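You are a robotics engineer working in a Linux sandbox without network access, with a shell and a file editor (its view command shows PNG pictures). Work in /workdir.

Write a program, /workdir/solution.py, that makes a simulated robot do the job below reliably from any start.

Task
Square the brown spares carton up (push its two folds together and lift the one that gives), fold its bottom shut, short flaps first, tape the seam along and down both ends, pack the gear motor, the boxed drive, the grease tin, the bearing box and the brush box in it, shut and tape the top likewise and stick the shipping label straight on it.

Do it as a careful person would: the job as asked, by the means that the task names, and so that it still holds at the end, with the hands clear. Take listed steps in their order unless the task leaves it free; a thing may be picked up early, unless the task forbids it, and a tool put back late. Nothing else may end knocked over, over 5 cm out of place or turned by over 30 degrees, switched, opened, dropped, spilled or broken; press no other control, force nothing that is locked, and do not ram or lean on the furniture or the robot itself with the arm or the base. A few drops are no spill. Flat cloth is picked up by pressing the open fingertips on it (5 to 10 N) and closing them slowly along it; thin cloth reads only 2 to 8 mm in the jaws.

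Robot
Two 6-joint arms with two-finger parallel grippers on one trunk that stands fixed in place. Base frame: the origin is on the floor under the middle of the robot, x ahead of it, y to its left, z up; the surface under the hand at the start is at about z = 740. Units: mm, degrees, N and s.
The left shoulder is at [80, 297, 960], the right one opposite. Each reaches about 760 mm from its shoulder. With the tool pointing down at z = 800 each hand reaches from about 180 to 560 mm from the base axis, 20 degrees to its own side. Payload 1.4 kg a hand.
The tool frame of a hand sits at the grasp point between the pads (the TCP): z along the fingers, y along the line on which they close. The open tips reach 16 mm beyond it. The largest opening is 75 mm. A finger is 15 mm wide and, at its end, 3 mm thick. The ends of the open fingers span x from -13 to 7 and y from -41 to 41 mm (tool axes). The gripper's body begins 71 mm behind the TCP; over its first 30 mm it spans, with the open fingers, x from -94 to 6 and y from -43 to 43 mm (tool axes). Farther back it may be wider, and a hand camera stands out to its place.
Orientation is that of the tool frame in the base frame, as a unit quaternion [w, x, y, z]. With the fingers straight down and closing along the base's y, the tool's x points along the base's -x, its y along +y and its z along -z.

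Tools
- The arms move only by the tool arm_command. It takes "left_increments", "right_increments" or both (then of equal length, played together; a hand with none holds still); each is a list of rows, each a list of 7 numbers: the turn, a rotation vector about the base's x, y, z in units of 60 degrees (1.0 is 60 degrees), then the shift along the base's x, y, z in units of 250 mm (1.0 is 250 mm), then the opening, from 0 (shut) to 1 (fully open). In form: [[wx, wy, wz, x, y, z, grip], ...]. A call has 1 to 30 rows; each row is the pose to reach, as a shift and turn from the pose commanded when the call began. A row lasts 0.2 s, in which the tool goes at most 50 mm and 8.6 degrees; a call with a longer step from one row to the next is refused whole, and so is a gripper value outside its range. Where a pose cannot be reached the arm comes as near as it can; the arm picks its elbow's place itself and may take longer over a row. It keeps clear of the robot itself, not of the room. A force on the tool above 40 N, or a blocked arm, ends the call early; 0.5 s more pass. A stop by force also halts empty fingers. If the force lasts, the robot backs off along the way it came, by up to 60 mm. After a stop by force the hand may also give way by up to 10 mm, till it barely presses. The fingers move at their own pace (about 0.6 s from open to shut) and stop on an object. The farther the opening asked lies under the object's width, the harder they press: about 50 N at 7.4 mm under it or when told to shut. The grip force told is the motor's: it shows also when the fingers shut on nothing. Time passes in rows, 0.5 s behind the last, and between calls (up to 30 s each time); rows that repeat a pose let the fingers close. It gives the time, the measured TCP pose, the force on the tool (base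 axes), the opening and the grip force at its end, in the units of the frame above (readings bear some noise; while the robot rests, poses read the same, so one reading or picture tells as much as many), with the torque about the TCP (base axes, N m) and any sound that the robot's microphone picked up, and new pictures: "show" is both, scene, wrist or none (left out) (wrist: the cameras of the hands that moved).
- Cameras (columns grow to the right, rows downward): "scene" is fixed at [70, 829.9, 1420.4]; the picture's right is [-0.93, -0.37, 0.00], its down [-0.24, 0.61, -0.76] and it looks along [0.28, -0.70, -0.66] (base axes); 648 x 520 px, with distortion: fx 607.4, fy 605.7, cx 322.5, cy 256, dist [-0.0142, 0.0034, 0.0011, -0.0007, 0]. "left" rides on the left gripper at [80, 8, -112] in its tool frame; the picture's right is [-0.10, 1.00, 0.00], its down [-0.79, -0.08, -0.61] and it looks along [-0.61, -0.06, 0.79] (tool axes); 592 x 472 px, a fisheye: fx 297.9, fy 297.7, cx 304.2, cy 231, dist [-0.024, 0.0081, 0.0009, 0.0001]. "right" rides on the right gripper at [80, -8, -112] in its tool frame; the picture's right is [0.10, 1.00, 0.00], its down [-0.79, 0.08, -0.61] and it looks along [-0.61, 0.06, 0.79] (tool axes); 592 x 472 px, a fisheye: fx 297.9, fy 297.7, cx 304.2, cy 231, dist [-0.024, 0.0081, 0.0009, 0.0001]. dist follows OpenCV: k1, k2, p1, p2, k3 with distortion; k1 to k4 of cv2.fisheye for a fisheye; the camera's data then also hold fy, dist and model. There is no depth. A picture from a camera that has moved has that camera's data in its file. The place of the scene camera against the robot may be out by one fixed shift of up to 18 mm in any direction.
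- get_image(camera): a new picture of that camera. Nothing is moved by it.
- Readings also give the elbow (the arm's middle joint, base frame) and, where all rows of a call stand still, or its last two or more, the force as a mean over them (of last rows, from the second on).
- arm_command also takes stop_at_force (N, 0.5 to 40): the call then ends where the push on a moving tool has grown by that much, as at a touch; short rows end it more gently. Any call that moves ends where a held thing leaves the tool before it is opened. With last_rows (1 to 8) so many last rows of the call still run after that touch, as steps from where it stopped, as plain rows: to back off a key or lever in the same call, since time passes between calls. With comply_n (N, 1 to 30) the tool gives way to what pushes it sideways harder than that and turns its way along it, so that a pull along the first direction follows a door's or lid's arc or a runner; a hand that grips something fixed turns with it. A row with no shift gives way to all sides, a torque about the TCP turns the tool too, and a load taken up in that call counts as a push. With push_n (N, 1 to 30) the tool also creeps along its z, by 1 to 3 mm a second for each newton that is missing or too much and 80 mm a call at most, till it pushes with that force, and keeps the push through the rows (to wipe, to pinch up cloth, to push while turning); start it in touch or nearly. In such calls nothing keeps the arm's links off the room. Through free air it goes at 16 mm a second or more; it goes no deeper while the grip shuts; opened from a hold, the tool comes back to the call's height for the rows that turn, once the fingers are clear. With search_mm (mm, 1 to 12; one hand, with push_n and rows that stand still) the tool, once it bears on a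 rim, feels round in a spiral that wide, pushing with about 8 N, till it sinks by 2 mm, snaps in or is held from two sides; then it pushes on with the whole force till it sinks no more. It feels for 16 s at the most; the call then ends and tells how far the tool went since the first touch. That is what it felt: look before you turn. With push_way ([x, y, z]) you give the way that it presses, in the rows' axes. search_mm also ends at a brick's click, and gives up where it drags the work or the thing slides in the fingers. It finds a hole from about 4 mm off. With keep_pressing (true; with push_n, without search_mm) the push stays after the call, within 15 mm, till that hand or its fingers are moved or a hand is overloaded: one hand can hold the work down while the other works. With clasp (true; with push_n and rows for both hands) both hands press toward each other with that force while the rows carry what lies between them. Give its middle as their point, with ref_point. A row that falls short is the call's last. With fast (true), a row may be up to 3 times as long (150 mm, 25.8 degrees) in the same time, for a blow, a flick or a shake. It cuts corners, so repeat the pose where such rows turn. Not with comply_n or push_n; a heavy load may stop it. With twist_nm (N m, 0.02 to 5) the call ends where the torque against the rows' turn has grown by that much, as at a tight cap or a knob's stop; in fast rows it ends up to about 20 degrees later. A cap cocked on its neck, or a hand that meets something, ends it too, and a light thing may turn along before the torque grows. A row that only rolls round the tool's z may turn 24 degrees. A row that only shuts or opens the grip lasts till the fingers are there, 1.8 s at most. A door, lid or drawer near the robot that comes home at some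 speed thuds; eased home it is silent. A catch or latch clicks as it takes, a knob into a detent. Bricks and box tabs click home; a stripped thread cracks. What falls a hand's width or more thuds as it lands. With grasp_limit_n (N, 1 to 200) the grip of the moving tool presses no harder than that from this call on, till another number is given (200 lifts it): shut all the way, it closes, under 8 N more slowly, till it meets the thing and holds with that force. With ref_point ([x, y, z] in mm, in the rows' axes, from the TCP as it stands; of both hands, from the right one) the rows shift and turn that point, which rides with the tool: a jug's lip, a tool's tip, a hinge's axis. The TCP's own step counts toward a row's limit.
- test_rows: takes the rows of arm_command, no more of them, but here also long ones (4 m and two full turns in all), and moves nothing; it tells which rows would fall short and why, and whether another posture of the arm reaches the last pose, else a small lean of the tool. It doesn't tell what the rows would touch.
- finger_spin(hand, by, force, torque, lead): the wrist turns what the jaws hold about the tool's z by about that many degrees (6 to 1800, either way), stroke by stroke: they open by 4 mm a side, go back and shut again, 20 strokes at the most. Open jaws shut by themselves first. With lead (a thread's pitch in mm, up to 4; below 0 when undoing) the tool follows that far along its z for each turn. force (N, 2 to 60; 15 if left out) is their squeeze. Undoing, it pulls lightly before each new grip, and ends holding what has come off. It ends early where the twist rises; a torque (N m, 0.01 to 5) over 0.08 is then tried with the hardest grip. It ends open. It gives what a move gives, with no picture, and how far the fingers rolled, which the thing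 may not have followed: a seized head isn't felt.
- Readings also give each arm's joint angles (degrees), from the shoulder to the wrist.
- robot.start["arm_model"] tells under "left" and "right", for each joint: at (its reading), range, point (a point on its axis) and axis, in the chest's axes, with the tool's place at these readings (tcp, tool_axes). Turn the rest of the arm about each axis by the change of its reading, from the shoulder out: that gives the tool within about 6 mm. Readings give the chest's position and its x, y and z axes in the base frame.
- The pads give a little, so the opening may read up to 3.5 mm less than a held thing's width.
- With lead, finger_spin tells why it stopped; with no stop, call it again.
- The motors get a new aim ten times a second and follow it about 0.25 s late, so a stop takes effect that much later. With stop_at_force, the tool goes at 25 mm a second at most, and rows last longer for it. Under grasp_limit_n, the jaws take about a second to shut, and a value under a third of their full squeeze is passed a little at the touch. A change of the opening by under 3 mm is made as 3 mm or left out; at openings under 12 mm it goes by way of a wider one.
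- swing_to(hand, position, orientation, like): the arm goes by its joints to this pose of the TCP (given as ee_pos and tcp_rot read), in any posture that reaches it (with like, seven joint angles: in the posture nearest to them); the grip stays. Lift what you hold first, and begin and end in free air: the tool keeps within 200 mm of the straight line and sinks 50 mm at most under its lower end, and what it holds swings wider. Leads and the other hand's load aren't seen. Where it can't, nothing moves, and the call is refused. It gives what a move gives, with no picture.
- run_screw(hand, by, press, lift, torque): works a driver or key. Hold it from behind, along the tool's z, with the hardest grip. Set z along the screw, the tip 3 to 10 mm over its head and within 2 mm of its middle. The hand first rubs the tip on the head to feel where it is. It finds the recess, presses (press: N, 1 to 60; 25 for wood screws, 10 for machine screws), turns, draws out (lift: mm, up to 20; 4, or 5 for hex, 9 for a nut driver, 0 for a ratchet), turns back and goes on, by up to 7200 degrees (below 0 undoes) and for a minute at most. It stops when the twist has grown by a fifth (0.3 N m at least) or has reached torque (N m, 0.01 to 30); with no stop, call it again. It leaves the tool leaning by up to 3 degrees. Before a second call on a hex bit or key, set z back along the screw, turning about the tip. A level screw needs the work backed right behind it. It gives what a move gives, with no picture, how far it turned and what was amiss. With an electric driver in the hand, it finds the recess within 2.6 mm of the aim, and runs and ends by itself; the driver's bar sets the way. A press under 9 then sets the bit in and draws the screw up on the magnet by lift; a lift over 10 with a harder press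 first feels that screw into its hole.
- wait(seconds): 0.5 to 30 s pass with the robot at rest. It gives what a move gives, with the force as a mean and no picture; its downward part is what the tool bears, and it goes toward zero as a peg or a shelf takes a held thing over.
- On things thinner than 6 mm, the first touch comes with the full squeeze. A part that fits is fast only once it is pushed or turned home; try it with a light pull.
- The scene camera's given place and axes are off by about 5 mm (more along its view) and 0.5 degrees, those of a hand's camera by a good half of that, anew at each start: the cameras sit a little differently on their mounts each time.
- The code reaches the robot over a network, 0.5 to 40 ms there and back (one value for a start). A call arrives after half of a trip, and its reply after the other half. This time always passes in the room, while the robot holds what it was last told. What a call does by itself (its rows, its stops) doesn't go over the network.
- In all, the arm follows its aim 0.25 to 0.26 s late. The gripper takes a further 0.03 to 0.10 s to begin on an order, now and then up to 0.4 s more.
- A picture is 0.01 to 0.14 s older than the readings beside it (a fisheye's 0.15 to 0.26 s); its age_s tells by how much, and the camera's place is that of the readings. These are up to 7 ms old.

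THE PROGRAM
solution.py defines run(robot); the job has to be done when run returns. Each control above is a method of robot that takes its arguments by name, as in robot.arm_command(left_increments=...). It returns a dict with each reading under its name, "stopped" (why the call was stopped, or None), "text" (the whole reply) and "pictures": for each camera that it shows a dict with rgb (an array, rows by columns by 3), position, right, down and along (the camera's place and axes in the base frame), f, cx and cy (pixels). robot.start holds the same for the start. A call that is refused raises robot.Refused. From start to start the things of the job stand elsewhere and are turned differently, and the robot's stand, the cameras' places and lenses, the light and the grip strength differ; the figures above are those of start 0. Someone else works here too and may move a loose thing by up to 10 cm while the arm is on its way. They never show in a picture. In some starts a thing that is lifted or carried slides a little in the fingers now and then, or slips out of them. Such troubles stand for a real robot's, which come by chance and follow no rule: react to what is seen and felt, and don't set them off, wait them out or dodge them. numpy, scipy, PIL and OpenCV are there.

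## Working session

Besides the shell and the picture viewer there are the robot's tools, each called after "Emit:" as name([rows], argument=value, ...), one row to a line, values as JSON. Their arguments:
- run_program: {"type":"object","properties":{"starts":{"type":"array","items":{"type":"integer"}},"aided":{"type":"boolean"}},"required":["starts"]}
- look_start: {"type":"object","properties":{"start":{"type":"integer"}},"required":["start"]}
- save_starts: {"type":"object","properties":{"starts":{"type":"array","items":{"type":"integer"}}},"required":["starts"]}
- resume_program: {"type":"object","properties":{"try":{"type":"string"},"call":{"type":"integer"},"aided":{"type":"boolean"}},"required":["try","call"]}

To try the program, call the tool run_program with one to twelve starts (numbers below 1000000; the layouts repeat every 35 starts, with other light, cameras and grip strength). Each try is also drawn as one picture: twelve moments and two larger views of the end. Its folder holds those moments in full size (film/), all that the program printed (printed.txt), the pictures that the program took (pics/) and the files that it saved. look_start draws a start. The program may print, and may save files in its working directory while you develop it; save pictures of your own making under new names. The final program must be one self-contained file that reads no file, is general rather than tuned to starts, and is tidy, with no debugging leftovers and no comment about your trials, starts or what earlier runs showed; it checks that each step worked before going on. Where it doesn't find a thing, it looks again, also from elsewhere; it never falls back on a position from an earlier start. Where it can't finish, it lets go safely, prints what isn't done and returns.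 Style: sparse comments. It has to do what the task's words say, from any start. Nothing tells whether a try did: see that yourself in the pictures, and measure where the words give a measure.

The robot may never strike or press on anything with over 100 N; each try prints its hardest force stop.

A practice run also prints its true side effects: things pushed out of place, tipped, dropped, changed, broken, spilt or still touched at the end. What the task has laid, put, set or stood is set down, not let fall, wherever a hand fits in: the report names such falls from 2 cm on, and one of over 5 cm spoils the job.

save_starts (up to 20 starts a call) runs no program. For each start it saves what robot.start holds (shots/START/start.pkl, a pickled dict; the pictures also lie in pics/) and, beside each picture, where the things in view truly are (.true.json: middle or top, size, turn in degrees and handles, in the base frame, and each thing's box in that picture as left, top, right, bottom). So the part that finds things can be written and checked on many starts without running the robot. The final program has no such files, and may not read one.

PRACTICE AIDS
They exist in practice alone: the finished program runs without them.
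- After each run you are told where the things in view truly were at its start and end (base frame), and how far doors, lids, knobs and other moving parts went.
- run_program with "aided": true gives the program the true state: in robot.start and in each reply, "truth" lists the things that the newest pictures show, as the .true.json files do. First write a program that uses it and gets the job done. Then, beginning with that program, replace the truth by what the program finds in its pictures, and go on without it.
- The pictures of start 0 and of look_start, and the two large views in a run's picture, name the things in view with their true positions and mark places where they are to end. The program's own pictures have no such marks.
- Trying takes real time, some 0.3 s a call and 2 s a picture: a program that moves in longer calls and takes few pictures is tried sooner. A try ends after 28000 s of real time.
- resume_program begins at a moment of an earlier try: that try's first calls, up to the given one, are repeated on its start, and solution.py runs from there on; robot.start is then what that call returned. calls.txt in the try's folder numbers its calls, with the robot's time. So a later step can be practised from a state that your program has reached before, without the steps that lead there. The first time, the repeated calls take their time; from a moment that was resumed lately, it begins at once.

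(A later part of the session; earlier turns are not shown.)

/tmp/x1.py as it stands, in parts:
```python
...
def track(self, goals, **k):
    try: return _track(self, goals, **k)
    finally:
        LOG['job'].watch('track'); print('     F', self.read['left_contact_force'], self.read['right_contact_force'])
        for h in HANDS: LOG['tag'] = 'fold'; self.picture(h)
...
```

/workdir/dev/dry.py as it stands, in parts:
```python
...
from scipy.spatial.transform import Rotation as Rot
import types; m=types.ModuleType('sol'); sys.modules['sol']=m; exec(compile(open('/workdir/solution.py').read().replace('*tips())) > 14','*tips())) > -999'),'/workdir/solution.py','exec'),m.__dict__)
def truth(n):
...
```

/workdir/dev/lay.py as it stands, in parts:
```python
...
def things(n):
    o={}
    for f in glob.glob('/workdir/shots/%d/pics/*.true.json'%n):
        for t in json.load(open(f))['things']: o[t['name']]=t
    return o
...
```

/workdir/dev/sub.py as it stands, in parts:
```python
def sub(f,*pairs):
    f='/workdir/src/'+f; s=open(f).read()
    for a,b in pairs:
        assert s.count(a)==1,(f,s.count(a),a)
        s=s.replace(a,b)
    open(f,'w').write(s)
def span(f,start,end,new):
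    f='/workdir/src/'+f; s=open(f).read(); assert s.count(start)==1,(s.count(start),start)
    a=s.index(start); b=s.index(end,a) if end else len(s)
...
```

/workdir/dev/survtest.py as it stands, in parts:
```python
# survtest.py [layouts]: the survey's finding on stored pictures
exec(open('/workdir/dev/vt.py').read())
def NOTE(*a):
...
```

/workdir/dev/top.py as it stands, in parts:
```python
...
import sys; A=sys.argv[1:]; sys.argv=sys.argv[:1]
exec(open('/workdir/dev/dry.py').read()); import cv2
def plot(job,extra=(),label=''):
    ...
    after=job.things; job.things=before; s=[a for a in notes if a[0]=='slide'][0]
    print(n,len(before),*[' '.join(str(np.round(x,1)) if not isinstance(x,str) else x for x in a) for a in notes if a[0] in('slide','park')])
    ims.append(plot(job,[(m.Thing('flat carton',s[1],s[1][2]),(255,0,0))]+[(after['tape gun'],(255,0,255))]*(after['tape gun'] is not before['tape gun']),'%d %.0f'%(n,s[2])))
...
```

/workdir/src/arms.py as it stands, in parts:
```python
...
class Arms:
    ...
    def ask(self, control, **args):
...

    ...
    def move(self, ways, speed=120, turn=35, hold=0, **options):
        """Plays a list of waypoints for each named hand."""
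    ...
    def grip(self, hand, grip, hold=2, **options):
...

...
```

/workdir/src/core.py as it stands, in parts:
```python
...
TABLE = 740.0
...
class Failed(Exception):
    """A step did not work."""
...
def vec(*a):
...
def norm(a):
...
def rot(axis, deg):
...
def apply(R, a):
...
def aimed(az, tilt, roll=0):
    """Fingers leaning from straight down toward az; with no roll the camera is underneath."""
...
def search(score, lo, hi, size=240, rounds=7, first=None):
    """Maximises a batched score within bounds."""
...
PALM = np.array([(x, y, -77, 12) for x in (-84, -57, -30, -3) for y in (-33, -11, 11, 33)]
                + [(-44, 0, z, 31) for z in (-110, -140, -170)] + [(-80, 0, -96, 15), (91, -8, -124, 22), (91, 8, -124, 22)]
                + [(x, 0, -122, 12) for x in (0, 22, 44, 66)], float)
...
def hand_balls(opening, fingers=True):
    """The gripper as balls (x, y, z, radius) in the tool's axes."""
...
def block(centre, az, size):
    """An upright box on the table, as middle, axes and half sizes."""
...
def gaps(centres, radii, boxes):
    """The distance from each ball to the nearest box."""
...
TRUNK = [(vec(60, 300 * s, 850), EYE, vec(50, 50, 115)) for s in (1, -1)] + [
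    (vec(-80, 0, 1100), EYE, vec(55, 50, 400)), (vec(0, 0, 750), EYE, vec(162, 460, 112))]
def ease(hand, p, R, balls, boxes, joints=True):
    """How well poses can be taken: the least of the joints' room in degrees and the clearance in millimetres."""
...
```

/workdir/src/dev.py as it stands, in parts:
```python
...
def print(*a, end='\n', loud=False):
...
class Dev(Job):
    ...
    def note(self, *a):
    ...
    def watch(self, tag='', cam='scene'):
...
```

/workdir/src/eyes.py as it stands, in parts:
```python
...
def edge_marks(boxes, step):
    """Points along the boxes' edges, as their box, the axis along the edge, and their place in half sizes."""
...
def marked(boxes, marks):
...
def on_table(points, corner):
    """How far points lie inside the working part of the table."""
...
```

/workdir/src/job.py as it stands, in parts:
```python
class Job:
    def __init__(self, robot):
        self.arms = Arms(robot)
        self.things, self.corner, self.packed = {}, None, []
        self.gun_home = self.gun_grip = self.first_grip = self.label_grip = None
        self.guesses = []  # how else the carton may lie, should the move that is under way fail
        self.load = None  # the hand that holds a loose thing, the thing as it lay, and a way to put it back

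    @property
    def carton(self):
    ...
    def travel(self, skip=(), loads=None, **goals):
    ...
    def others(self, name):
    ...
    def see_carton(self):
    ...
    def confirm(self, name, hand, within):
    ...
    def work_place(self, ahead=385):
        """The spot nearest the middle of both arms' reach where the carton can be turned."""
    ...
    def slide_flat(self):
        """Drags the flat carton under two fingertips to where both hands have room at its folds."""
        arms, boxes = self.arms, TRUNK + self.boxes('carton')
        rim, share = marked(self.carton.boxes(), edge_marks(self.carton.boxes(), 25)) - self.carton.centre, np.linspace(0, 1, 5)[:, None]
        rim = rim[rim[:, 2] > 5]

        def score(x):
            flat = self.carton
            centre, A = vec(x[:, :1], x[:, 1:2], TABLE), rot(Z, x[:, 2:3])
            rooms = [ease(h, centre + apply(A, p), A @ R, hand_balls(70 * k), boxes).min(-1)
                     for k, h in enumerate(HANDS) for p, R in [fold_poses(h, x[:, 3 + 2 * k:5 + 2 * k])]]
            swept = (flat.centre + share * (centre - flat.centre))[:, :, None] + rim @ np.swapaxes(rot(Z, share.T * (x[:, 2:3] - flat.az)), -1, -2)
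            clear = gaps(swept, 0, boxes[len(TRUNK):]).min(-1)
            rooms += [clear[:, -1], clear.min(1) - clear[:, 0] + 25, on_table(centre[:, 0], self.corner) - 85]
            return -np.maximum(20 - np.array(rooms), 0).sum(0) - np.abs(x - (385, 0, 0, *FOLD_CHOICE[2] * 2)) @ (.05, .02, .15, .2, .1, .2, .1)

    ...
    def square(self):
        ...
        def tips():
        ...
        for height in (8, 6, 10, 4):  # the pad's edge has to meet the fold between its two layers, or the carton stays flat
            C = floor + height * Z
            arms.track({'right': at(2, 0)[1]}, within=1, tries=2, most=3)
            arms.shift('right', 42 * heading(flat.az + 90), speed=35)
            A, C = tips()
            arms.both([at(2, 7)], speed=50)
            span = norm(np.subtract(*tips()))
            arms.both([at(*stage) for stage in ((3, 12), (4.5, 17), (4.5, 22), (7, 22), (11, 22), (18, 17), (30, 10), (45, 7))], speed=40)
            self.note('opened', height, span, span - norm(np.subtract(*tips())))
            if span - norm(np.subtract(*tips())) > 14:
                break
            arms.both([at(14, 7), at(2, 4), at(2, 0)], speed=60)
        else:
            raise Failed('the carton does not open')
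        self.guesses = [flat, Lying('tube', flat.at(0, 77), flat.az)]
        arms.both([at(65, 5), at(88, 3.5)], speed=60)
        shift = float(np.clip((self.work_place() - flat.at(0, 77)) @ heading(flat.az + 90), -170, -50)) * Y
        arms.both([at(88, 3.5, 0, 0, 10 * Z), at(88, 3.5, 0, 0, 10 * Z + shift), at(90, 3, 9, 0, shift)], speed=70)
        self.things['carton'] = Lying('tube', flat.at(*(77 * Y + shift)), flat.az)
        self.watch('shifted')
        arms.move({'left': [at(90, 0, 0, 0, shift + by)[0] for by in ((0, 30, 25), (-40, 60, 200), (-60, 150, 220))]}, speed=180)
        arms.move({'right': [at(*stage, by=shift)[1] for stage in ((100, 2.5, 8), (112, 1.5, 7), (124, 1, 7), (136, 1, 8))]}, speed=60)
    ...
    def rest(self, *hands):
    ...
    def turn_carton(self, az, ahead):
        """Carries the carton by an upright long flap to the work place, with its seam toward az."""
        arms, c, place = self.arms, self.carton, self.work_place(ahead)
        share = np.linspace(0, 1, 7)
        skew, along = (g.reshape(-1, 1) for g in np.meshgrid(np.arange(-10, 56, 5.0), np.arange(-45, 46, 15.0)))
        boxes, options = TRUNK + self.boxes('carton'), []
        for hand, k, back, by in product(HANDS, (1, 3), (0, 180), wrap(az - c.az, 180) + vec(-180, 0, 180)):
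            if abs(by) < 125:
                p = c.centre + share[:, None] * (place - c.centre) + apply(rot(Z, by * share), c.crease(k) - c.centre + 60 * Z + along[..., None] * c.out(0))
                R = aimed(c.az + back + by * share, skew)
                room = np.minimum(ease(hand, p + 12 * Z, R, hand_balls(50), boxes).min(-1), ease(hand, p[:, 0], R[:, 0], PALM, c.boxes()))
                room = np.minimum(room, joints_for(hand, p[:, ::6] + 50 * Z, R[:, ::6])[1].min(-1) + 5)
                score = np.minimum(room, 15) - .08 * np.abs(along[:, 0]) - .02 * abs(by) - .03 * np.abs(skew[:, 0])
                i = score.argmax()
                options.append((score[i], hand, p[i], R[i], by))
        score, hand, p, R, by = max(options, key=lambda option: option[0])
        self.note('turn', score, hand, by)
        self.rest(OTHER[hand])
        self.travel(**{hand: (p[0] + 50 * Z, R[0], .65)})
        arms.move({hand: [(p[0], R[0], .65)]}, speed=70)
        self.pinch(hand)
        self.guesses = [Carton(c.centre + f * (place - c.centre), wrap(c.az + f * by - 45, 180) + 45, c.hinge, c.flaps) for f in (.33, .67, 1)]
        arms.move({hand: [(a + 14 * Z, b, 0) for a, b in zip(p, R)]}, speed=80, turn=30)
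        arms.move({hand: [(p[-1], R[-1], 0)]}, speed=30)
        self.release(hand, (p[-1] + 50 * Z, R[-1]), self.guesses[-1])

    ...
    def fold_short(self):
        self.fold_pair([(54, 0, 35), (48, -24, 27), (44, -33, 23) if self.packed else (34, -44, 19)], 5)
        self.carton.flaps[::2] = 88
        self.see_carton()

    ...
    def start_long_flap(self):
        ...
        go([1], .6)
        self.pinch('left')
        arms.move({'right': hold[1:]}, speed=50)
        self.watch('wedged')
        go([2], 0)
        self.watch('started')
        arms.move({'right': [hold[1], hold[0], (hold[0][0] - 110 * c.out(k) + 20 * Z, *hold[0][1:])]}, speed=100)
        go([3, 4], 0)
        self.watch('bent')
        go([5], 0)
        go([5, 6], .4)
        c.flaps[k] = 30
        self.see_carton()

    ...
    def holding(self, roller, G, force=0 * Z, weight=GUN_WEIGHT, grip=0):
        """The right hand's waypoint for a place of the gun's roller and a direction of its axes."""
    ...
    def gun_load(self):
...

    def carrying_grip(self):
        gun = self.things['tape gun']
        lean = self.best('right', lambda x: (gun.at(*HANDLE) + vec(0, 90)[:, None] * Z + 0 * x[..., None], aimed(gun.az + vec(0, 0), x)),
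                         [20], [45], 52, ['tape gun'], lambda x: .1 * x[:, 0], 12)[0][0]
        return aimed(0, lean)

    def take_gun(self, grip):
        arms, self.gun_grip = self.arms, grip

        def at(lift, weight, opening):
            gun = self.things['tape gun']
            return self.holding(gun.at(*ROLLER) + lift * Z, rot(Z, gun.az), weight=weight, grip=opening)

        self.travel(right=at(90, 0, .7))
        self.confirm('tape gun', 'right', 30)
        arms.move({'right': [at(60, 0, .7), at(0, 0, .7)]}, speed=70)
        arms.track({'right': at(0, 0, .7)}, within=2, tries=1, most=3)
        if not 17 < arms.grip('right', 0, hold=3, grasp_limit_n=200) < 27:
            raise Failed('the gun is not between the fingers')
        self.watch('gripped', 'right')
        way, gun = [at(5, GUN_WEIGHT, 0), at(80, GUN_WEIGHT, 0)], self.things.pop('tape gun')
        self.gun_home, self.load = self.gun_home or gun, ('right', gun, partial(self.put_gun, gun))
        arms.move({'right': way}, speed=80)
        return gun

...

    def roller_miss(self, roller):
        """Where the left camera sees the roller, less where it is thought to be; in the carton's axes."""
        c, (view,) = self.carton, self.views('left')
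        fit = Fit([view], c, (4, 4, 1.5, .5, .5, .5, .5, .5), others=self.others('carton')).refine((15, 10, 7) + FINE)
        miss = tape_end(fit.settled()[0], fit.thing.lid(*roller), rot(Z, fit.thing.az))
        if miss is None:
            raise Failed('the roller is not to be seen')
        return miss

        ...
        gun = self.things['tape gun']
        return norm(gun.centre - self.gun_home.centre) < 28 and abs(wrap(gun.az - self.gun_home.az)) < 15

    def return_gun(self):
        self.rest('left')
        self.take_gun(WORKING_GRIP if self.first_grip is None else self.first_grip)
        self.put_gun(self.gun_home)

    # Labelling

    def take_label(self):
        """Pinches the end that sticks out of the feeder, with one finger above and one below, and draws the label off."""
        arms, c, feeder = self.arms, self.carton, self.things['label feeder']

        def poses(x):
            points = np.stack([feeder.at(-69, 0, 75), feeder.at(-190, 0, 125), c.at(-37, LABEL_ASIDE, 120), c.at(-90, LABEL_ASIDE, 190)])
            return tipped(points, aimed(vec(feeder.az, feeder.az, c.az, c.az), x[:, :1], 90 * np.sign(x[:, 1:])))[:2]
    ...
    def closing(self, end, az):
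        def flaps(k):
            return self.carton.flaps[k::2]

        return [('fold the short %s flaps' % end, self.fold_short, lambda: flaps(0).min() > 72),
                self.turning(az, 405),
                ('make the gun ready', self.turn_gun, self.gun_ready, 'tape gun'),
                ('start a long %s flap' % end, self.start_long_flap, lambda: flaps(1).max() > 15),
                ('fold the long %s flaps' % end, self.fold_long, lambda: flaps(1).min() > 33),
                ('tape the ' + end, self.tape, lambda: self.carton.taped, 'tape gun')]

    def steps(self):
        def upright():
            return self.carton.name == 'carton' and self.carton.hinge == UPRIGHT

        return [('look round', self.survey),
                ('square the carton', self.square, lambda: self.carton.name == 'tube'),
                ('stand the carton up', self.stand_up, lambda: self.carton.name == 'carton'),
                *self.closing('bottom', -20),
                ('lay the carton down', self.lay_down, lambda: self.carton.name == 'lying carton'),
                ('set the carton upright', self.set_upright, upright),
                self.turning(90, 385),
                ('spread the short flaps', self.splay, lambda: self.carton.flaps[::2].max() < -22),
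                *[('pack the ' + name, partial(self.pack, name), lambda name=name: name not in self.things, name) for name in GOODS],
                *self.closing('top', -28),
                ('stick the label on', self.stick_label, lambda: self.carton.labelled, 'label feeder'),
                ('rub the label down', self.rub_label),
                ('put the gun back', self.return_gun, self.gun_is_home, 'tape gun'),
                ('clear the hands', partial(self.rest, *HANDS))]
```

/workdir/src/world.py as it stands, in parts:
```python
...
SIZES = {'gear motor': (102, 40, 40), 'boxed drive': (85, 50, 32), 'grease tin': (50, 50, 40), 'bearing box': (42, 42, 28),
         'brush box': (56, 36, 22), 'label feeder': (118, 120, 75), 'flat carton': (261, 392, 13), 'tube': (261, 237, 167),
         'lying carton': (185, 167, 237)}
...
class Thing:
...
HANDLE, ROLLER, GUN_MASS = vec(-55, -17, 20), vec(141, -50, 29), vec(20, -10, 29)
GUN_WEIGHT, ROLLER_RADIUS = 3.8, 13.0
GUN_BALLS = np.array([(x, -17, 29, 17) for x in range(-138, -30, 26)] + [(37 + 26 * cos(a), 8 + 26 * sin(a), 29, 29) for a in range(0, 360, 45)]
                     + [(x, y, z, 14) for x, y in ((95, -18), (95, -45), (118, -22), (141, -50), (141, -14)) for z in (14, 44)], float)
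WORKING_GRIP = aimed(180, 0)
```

View /tmp/m.png

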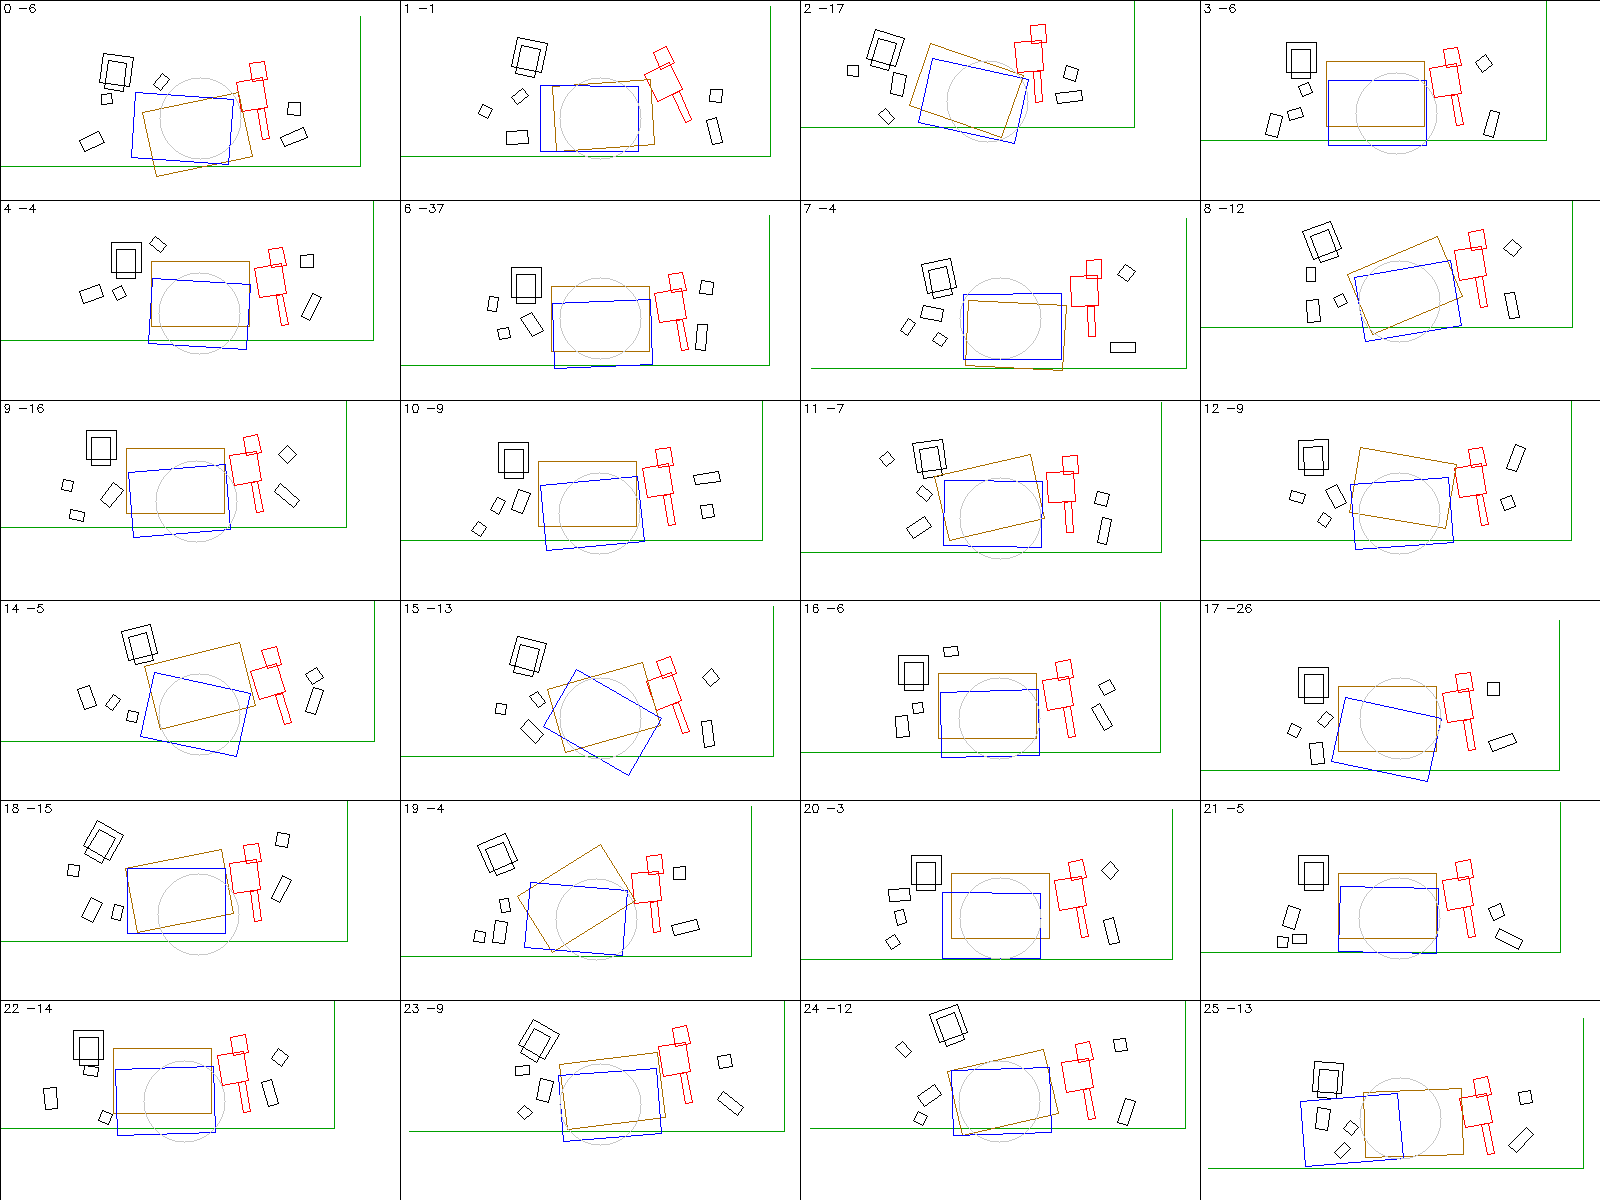

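```bash
cd /workdir; cat dev/sub.py; python3 - <<'E'
exec(open('/workdir/dev/sub.py').read())
J='job.py'
sub(J,
("""        rim, share = marked(self.carton.boxes(), edge_marks(self.carton.boxes(), 25)) - self.carton.centre, np.linspace(0, 1, 5)[:, None]
        rim = rim[rim[:, 2] > 5]
""","""        around, share = self.others('carton'), np.linspace(0, 1, 5)[:, None]
        around = marked(around, edge_marks(around, 25))
"""),
("""            swept = (flat.centre + share * (centre - flat.centre))[:, :, None] + rim @ np.swapaxes(rot(Z, share.T * (x[:, 2:3] - flat.az)), -1, -2)
            clear = gaps(swept, 0, boxes[len(TRUNK):]).min(-1)
            rooms += [clear[:, -1], clear.min(1) - clear[:, 0] + 25, on_table(centre[:, 0], self.corner) - 85]
""","""            passing = (around - (flat.centre + share * (centre - flat.centre))[:, :, None]) @ rot(Z, flat.az + share.T * (x[:, 2:3] - flat.az))
            clear = (np.abs(passing) - vec(*SIZES[flat.name]) / 2)[..., :2].max(-1).min(-1)
            rooms += [clear[:, -1], 3 * (clear.min(1) - np.minimum(clear[:, 0], 5)) + 20, on_table(centre[:, 0], self.corner) - 85]
"""),
("""            self.note('opened', height, span, span - norm(np.subtract(*tips())))
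            if span - norm(np.subtract(*tips())) > 14:
                break
""","""            self.note('opened', height, span, span - norm(np.subtract(*tips())))
            if norm(np.subtract(*tips())) < 335:
                raise Failed('the fingers have slipped over a fold')
            if span - norm(np.subtract(*tips())) > 14:
                break
"""),
("""        self.guesses = []
        self.see_carton()

    def stand_up""","""        self.guesses = [flat]
        self.see_carton()

    def stand_up"""),
("""        self.gun_home = self.gun_grip = self.first_grip = self.label_grip = None""","""        self.gun_home = self.gun_grip = self.label_grip = None"""),
("(34, -44, 19)], 5)","(34, -44, 19)], 28 if self.packed else 5)"),
("""        self.watch('bent')
""","""        arms.ask('wait', seconds=12)
        self.watch('bent')
"""),
("            if abs(by) < 125:","            if abs(by) < 125 and abs(c.flaps[k]) < 15:"),
)
span(J,"    def carrying_grip(self):","        self.travel(right=at(90, 0, .7))",'''    def gun_room(self, gun, grip, cant=0):
        """How easily the hand takes a gun with a grip, canted about the handle."""
        R = (rot(Z, gun.az) @ rot(X, cant) @ grip)[..., None, :, :].repeat(2, -3)
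        boxes = TRUNK + self.boxes('tape gun') + gun.boxes()[1:]
        return ease('right', gun.at(*HANDLE) - vec(0, 85)[:, None] * R[..., 2], R, hand_balls(52), boxes).min(-1)

    def carrying_grip(self, *places):
        """The grip and cant that best suit the gun at all the places, and the room that they leave."""
        turn, lean, cant = (part.ravel() for part in np.meshgrid((0, 180), np.arange(-40, 51, 5.0), np.arange(-12, 13, 4.0)))
        grips = aimed(turn, lean)
        room = np.min([self.gun_room(place, grips, cant) for place in places], 0)
        k = (np.minimum(room, 8) - .02 * np.abs(lean - 15) - .3 * np.abs(cant)).argmax()
        self.note('grip', turn[k], lean[k], cant[k], room[k])
        return grips[k], cant[k], room[k]

    def take_gun(self, grip, cant=0):
        arms, self.gun_grip = self.arms, grip

        def at(back, weight, opening):
            G = rot(Z, self.things['tape gun'].az) @ rot(X, cant)
            return self.holding(self.things['tape gun'].at(*HANDLE) + G @ (ROLLER - HANDLE - back * grip[:, 2]), G, weight=weight, grip=opening)

''')
print(open('/workdir/src/job.py').read().count('self.travel(right=at(90, 0, .7))'))
E
grep -n "def take_gun" -A24 src/job.py
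```

```text
def sub(f,*pairs):
    f='/workdir/src/'+f; s=open(f).read()
    for a,b in pairs:
        assert s.count(a)==1,(f,s.count(a),a)
        s=s.replace(a,b)
    open(f,'w').write(s)
def span(f,start,end,new):
    f='/workdir/src/'+f; s=open(f).read(); assert s.count(start)==1,(s.count(start),start)
    a=s.index(start); b=s.index(end,a) if end else len(s)
    open(f,'w').write(s[:a]+new+s[b:])
1
441:    def take_gun(self, grip, cant=0):
442-        arms, self.gun_grip = self.arms, grip
443-
444-        def at(back, weight, opening):
445-            G = rot(Z, self.things['tape gun'].az) @ rot(X, cant)
446-            return self.holding(self.things['tape gun'].at(*HANDLE) + G @ (ROLLER - HANDLE - back * grip[:, 2]), G, weight=weight, grip=opening)
447-
448-        self.travel(right=at(90, 0, .7))
449-        self.confirm('tape gun', 'right', 30)
450-        arms.move({'right': [at(60, 0, .7), at(0, 0, .7)]}, speed=70)
451-        arms.track({'right': at(0, 0, .7)}, within=2, tries=1, most=3)
452-        if not 17 < arms.grip('right', 0, hold=3, grasp_limit_n=200) < 27:
453-            raise Failed('the gun is not between the fingers')
454-        self.watch('gripped', 'right')
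455-        way, gun = [at(5, GUN_WEIGHT, 0), at(80, GUN_WEIGHT, 0)], self.things.pop('tape gun')
456-        self.gun_home, self.load = self.gun_home or gun, ('right', gun, partial(self.put_gun, gun))
457-        arms.move({'right': way}, speed=80)
458-        return gun
459-
460-    def put_gun(self, place):
461-        def at(lift, weight=GUN_WEIGHT, opening=0):
462-            return self.holding(place.at(*ROLLER) + lift * Z, rot(Z, place.az), weight=weight, grip=opening)
463-
464-        self.travel(right=at(80), loads=self.gun_load())
465-        self.arms.move({'right': [at(12)]}, speed=90)
```

```bash
cd /workdir; cat > /tmp/a.py <<'E'
exec(open('/workdir/dev/vt.py').read())
L=np.arange(-60,61,10.); b=hand_balls(52); g=Thing('tape gun',(0,0),0,0)
for turn in (0,180):
    P=HANDLE+b[:,:3]@np.swapaxes(aimed(turn+0*L,L),-1,-2)
    print(turn,np.round(gaps(P,b[:,3],g.boxes()[1:]).min(-1)),np.round(gaps(P[:,-len(PALM):],PALM[:,3],g.boxes()[:1]).min(-1)))
E
python3 /tmp/a.py
```

```text
0 [-52. -39. -37. -35. -32. -26. -18. -11.  -5.  -0.   5.   8.   8.] [34. 32. 31. 33. 36. 38. 41. 40. 37. 32. 25. 16.  5.]
180 [  8.   9.  10.  12.  14.  16.  18.  12.   4.  -4. -24. -40. -27.] [-15. -14. -14.   1.   9.  25.  41.  40.  37.  34.  32.  31.  33.]
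```

```bash
cd /workdir; python3 - <<'E'
exec(open('/workdir/dev/sub.py').read())
J='job.py'
span(J,"    def gun_room(self","    def roller_miss",'''    def gun_room(self, centre, az, grip, cant=0):
        """How easily the hand comes to a gun that lies so, and lifts it, with a grip that is canted about the handle."""
        R = (rot(Z, az) @ rot(X, cant) @ grip)[..., None, :, :].repeat(3, -3)
        handle = (centre + apply(rot(Z, az), HANDLE))[..., None, :]
        way = handle + vec(0, 0, (0, 0, 70)) - vec(0, 85, 0)[:, None] * R[..., 2]
        return ease('right', way, R, hand_balls(52), TRUNK + self.boxes('tape gun')).min(-1)

    def carrying_grip(self, gun, *later):
        """The grip and cant that best suit the gun where it lies and at later places, and the room that they leave."""
        lean, cant = (part.ravel() for part in np.meshgrid(np.arange(-30, 51, 5.0), np.arange(-12, 13, 4.0)))
        grips = aimed(180 * (lean < 20), lean)
        room = np.min([self.gun_room(place.centre, place.az, grips, cant * (place is gun)) for place in (gun, *later)], 0)
        k = (np.minimum(room, 10) - .03 * np.abs(lean - 20) - .3 * np.abs(cant)).argmax()
        self.note('grip', lean[k], cant[k], room[k])
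        return grips[k], cant[k], room[k]

    def take_gun(self, grip, cant=0):
        arms, self.gun_grip = self.arms, grip

        def at(back=0, lift=0, weight=0, opening=.7):
            G = rot(Z, self.things['tape gun'].az) @ rot(X, cant)
            roller = self.things['tape gun'].at(*HANDLE) + G @ (ROLLER - HANDLE - back * grip[:, 2]) + lift * Z
            return self.holding(roller, G, weight=weight, grip=opening)

        self.travel(right=at(85))
        self.confirm('tape gun', 'right', 30)
        arms.move({'right': [at(60), at()]}, speed=70)
        arms.track({'right': at()}, within=2, tries=1, most=3)
        if not 17 < arms.grip('right', 0, hold=3, grasp_limit_n=200) < 27:
            raise Failed('the gun is not between the fingers')
        self.watch('gripped', 'right')
        way, gun = [at(0, lift, GUN_WEIGHT, 0) for lift in (5, 75)], self.things.pop('tape gun')
        self.gun_home, self.load = self.gun_home or gun, ('right', gun, partial(self.put_gun, gun))
        arms.move({'right': way}, speed=80)
        return gun

    def put_gun(self, place):
        def at(by, weight=GUN_WEIGHT, opening=0):
            return self.holding(place.at(*ROLLER) + by, rot(Z, place.az), weight=weight, grip=opening)

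        self.travel(right=at(75 * Z), loads=self.gun_load())
        self.arms.move({'right': [at(12 * Z)]}, speed=90)
        self.arms.move({'right': [at(0), at(0, 0)]}, speed=35)
        self.things['tape gun'], self.load = place, None
        self.arms.grip('right', .7)
        self.arms.move({'right': [at(-85 * rot(Z, place.az) @ self.gun_grip[:, 2], 0, .7)]})
        self.confirm('tape gun', 'right', 40)

    def parking_place(self, *grips):
        """Where the gun is out of the way, and can be reached with each of the grips."""
        work, boxes = self.work_place(), self.boxes('tape gun')
        if self.carton.name == 'flat carton':
            boxes.append(block(self.carton.at(0, -200), self.carton.az, (200, 200, 60)))

        def score(x):
            centre = vec(x[:, 0], x[:, 1], TABLE)
            balls = centre[:, None] + apply(rot(Z, x[:, 2:]), GUN_BALLS[:, :3])
            reach = [2.5 * self.gun_room(centre, x[:, 2], grip) for grip in grips]
            clear = gaps(balls, GUN_BALLS[:, 3], boxes).min(-1)
            apart = (norm((balls - work)[..., :2]) - GUN_BALLS[:, 3]).min(-1) - 165
            inside = on_table(balls[:, 5:], self.corner).min(-1) - 20
            rooms = np.stack([*reach, clear, apart, inside])
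            return np.minimum(rooms.min(0), 30) + .1 * np.minimum(rooms, 70).sum(0)

        x, room = search(score, (200, -750, -150), (700, -100, 130), size=480)
        self.note('park', x, room)
        return Thing('tape gun', x, x[2])

    def gun_ready(self):
        gun = self.things['tape gun']
        return self.gun_room(gun.centre, gun.az, WORKING_GRIP) > 2

    def turn_gun(self, wanted=WORKING_GRIP):
        """Lays the gun down anew, so that the hand can take it with the wanted grip."""
        grip, cant, _ = self.carrying_grip(self.things['tape gun'])
        place = self.parking_place(grip, wanted)
        self.take_gun(grip, cant)
        self.put_gun(place)

''')
span(J,"    def return_gun(self):","    # Labelling",'''    def return_gun(self):
        self.rest('left')
        grip, cant, room = self.carrying_grip(self.things['tape gun'], self.gun_home)
        if room < 0:
            return self.turn_gun(self.carrying_grip(self.gun_home)[0])
        self.take_gun(grip, cant)
        self.put_gun(self.gun_home)

''')
sub(J,("""                ('make the gun ready', self.turn_gun, self.gun_ready, 'tape gun'),
""",""),
("""        return [('look round', self.survey),
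""","""        return [('look round', self.survey),
                ('lay the gun ready', self.turn_gun, self.gun_ready, 'tape gun'),
"""))
s=open('/workdir/dev/dry.py').read()
s=s.replace(".replace('*tips())) > 14','*tips())) > -999')",".replace('*tips())) > 14','*tips())) > -999').replace('*tips())) < 335','*tips())) < 0')")
open('/workdir/dev/dry.py','w').write(s)
E
cd src; ./mk.py >/dev/null; cd ..; rm /tmp/m.png; sed -i "s/in('slide','park')/in('slide','park','grip')/" dev/top.py; python3 dev/top.py 0 1 2 3 4 6 7 8 9 10 11 12 $(seq 14 25) 2>&1 | tail -26 | cut -c1-125 | sed 's/ from.*//'
```

```text
0 8 grip 20.0 0.0 38.5 park [ 381.1 -553.7   37.6] 64.8 slide [380.3 -71.3  -0.1   8.   -4.9   7.7  -5. ] -1.7
1 8 grip 20.0 0.0 39.5 park [ 333.2 -617.6   27. ] 61.5 slide [384.6  -0.8   0.    8.   -5.3   7.9  -4.9] -0.1
2 8 grip 20.0 0.0 20.3 park [ 447.3 -468.4   52.7] 61.1 slide [459.9  35.5   0.5   8.2  -4.   22.4  -2.7] -7.8
3 8 grip 20.0 0.0 40.4 park [ 439.7 -501.5   48.5] 60.9 slide [405.4  -0.1   0.    7.9  -5.6   8.2  -5.2] -1.2
4 8 grip 20.0 0.0 41.2 park [ 372.4 -615.6   28. ] 62.2 slide [405.1   1.5   0.1   7.8 -13.5   7.8  -5.1] -2.0
6 8 grip 20.0 0.0 23.4 park [ 320.5 -581.4   27.7] 65.0 slide [383.6 -80.5   0.1   8.1  -5.2   8.3  -5. ] -1.8
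7 8 grip 20.0 0.0 47.0 park [ 360.7 -633.2   26.1] 63.3 slide [384.7 -66.1   1.7   8.3  -4.8   8.2  -5.6] -1.8
8 8 grip 20.0 0.0 29.9 park [ 432.6 -603.1   30.2] 59.4 slide [455.4 -64.4   0.1   7.9 -11.4   8.1  -5.2] -5.5
9 8 grip 20.0 0.0 32.5 park [ 409.8 -533.3   42.5] 59.7 slide [456.5  -0.2   0.2   9.   -5.8   9.7 -11.2] -4.8
10 8 grip 20.0 0.0 41.3 park [ 352.1 -595.7   30.8] 60.0 slide [406.4   0.2  -0.1   7.9  -5.9   8.3  -8.9] -1.6
11 8 grip 20.0 0.0 45.5 park [ 405.4 -557.6   39.5] 61.7 slide [386.1 -16.   -0.9   7.9  -4.9   8.1  -4.7] -0.6
12 8 grip 20.0 0.0 36.2 park [ 371.4 -609.7   30. ] 62.6 slide [405.1 -65.    0.3   8.2  -3.7   8.   -4.8] -2.5
14 8 grip 20.0 0.0 40.6 park [ 360.9 -623.2   24.6] 61.7 slide [401.6 -52.4   0.1   7.9  -4.3   8.3  -5.3] -2.1
15 8 grip 20.0 0.0 45.9 park [ 350.  -599.9   30.3] 65.0 slide [385.3 -34.9  -0.4   8.   -5.1   8.1  -5.2] -0.8
16 8 grip 20.0 0.0 48.2 park [ 301.8 -582.8   24.9] 60.2 slide [384.5  -0.8  -0.1   7.9  -5.    7.8  -5. ] -0.1
17 8 grip 20.0 0.0 37.0 park [ 400.4 -560.6   39. ] 63.8 slide [384.9 -32.2   0.4   8.   -4.4   8.   -5.1] -0.8
18 8 grip 20.0 0.0 24.4 park [ 375.  -516.9   40.5] 63.5 slide [401.4  -3.9  -0.    8.1  -5.    8.   -4.7] -0.9
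19 8 grip 20.0 0.0 44.3 park [ 428.1 -519.9   45.5] 64.6 slide [385.6  -0.1   0.4   8.   -5.1   8.   -4.8] -0.1
20 8 grip 20.0 0.0 48.1 park [ 366.2 -599.2   32.2] 64.2 slide [385.9   0.2   0.4   8.2  -5.2   8.1  -5. ] -0.2
21 8 grip 20.0 0.0 44.3 park [ 408.  -554.3   40.1] 63.6 slide [384.5  -0.8  -0.1   7.9  -5.    7.8  -5. ] -0.1
22 8 grip 20.0 0.0 30.5 park [ 426. -475.   50.] 62.7 slide [454.3   0.8  -0.6  13.3  -5.4   9.7  -9.5] -5.5
23 8 grip 20.0 0.0 26.4 park [ 378.4 -678.3   21.4] 50.3 slide [442.3 -99.2  -0.6   8.   -5.1   7.9  -5.3] -5.0
gun guessed
24 8 grip 20.0 0.0 37.4 park [ 542.4 -505.9  -92. ] 56.6 slide [454.  -51.2  -0.4   8.1  -4.6   8.3   2.8] -5.4
25 8 grip 20.0 0.0 29.2 park [ 358.8 -639.6   24.5] 61.3 slide [385.8 -89.5  -0.7   7.8  -4.7   8.   -5. ] -2.1
```

View /tmp/m.png

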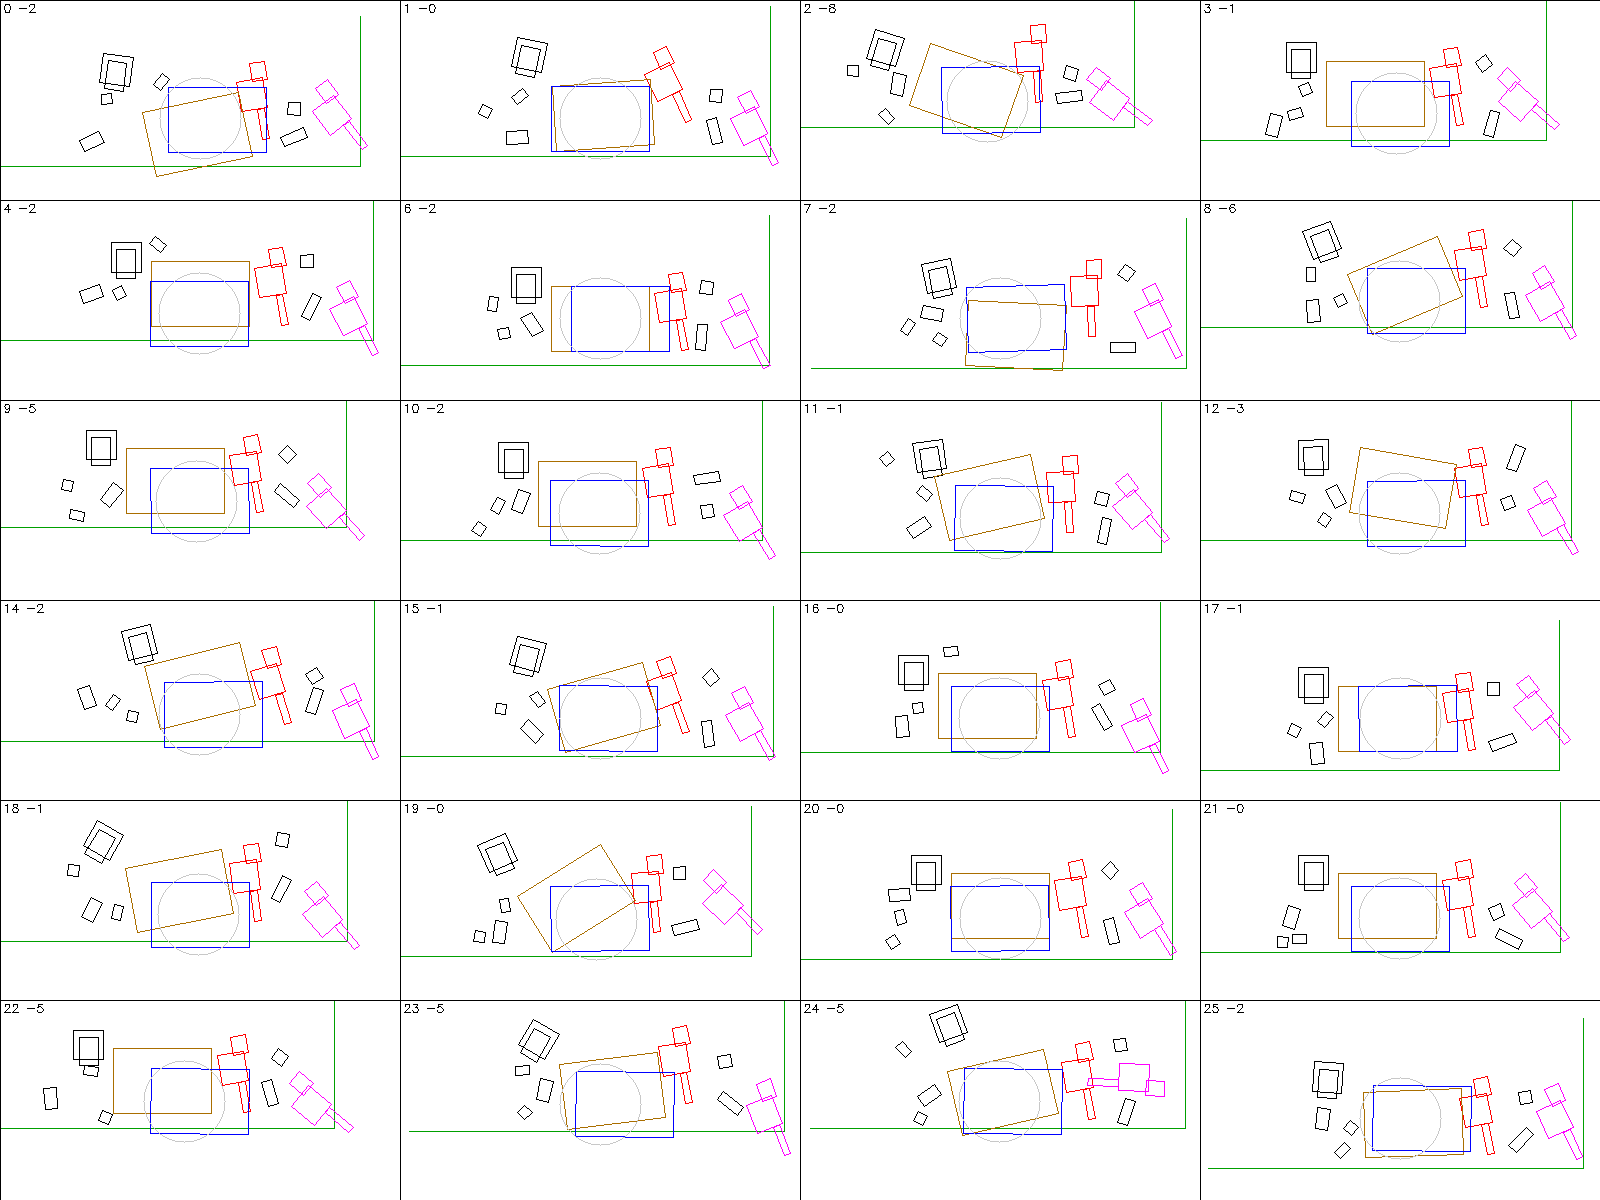

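```bash
cd /workdir; grep -h -B3 -A1 "other arm" runs/106_start21/log.txt runs/106_start23/log.txt | cut -c1-230; echo; grep -h "AGAIN\|FAILED" runs/106_start{14,18,20,22,24}/log.txt | cut -c1-170
```

```text
  [-85  13  48   0   7] [-71.9   9.5  18.2] [ 1.   3.8 -1.9]
  ~ pinned c[415.  36. 792.] az-38 tip180 lean0 w[88.3] bt=90 ft=90 lt=90 l[ 49. -48.  80.] r[14. -2. 25.]
  [-120   13   48    0    6] [-106.4    7.5   13.8] [ 4.4 -0.1 -1.8]
   >> 796 right hand out of reach, approached as far as the arm can: row 6 (row 6: the arm would meet the other arm; short by 9.0 mm and 1.0 degrees)
AGAIN t=797 tape the top right hand out of reach, approached as far as the arm can ['tape:1469', 'go:1438', 'move:351']
--
  [-131.5  -47.    48.     6. ] [-131.5    5.4  -34.4] [8.8 3.9 5.9]
  [-131.5  -43.    26.     6. ] [-133.7    7.1  -37.9] [8.8 3.9 5.9]
  ~ cut c[454.   3. 871.] az-23 tip0 lean-0 w[90.2] bb=90 fb=90 lb=90 rb=90 l[ 68. -50.  94.] r[-34.  20. -45.]
   >> 322 right hand out of reach, approached as far as the arm can: row 14 (row 14: the arm would meet the other arm; short by 9.0 mm and 0.0 degrees)
AGAIN t=323 tape the bottom right hand out of reach, approached as far as the arm can ['tape:1477', 'go:1438', 'move:351']
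--
    fit carton 0.91;  seen moved [-1.  1.] -1 cart(-8,8,1) sh1 [93. 92. 85. 86.] | c[444.  -7. 792.] az-36 tip180 lean0 w[90.2] bt=90 ft=90 lt=90 rt=90
    label [  5.5  36.9 105. ] 1.6932212519473566 [844.0, 845.0]
[25] rub the label down t=862
   >> 874 left hand out of reach, approached as far as the arm can: row 5 (row 5: the arm would meet the other arm; short by 4.0 mm and 1.0 degrees)
AGAIN t=874 rub the label down it found no way there; nothing moved ['rub_label:1547', 'move:345', 'ask:1915']
   >> 876 left hand out of reach, approached as far as the arm can: row 1 (row 1: the arm would meet the other arm; short by 10.0 mm and 0.0 degrees)
    fit carton 0.91;  seen moved [ 0. -2.] 0 cart(-7,7,1) sh1 [94. 99. 85. 91.] | c[444.  -7. 792.] az-36 tip180 lean0 w[90.2] bt=90 ft=90 lt=90 rt=90

AGAIN t=474 pack the grease tin the grease tin is not where it was ['pack:1775', 'carry:1754', 'confirm:1031']
AGAIN t=499 pack the grease tin the grease tin is not where it was ['pack:1775', 'carry:1754', 'confirm:1031']
AGAIN t=484 pack the grease tin the grease tin is not where it was ['pack:1772', 'carry:1754', 'confirm:1031']
AGAIN t=525 pack the grease tin the grease tin is not where it was ['pack:1775', 'carry:1754', 'confirm:1031']
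AGAIN t=587 pack the bearing box the fingers have met the bearing box ['pack:1775', 'carry:1757']
AGAIN t=608 pack the bearing box the fingers have met the bearing box ['pack:1775', 'carry:1757']
AGAIN t=629 pack the bearing box the fingers have met the bearing box ['pack:1775', 'carry:1757']
AGAIN t=651 pack the bearing box the fingers have met the bearing box ['pack:1775', 'carry:1757']
FAILED pack the bearing box out of patience ['attempt:1822', 'note:1943']
AGAIN t=336 tape the bottom right hand out of reach, approached as far as the arm can ['tape:1477', 'go:1438', 'move:351']
AGAIN t=527 pack the grease tin the grease tin is not where it was ['pack:1772', 'carry:1754', 'confirm:1031']
AGAIN t=600 pack the bearing box the bearing box is not where it was ['pack:1775', 'carry:1754', 'confirm:1031']
AGAIN t=651 pack the brush box the brush box is not where it was ['pack:1772', 'carry:1754', 'confirm:1031']
AGAIN t=673 pack the brush box the brush box is not where it was ['pack:1772', 'carry:1754', 'confirm:1031']
AGAIN t=696 pack the brush box the brush box is not where it was ['pack:1772', 'carry:1754', 'confirm:1031']
FAILED pack the brush box out of patience ['attempt:1822', 'note:1943']
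AGAIN t=298 tape the bottom right hand out of reach, approached as far as the arm can ['tape:1477', 'go:1438', 'move:351']
AGAIN t=419 pack the gear motor the gear motor is not where it was ['pack:1775', 'carry:1754', 'confirm:1031']
AGAIN t=505 pack the grease tin the grease tin is not where it was ['pack:1772', 'carry:1754', 'confirm:1031']
AGAIN t=555 pack the grease tin the grease tin is not where it was ['pack:1775', 'carry:1754', 'confirm:1031']
AGAIN t=576 pack the grease tin the grease tin is not where it was ['pack:1775', 'carry:1754', 'confirm:1031']
AGAIN t=666 pack the brush box the brush box is not where it was ['pack:1772', 'carry:1754', 'confirm:1031']
FAILED pack the brush box out of patience ['attempt:1822', 'note:1943']
```

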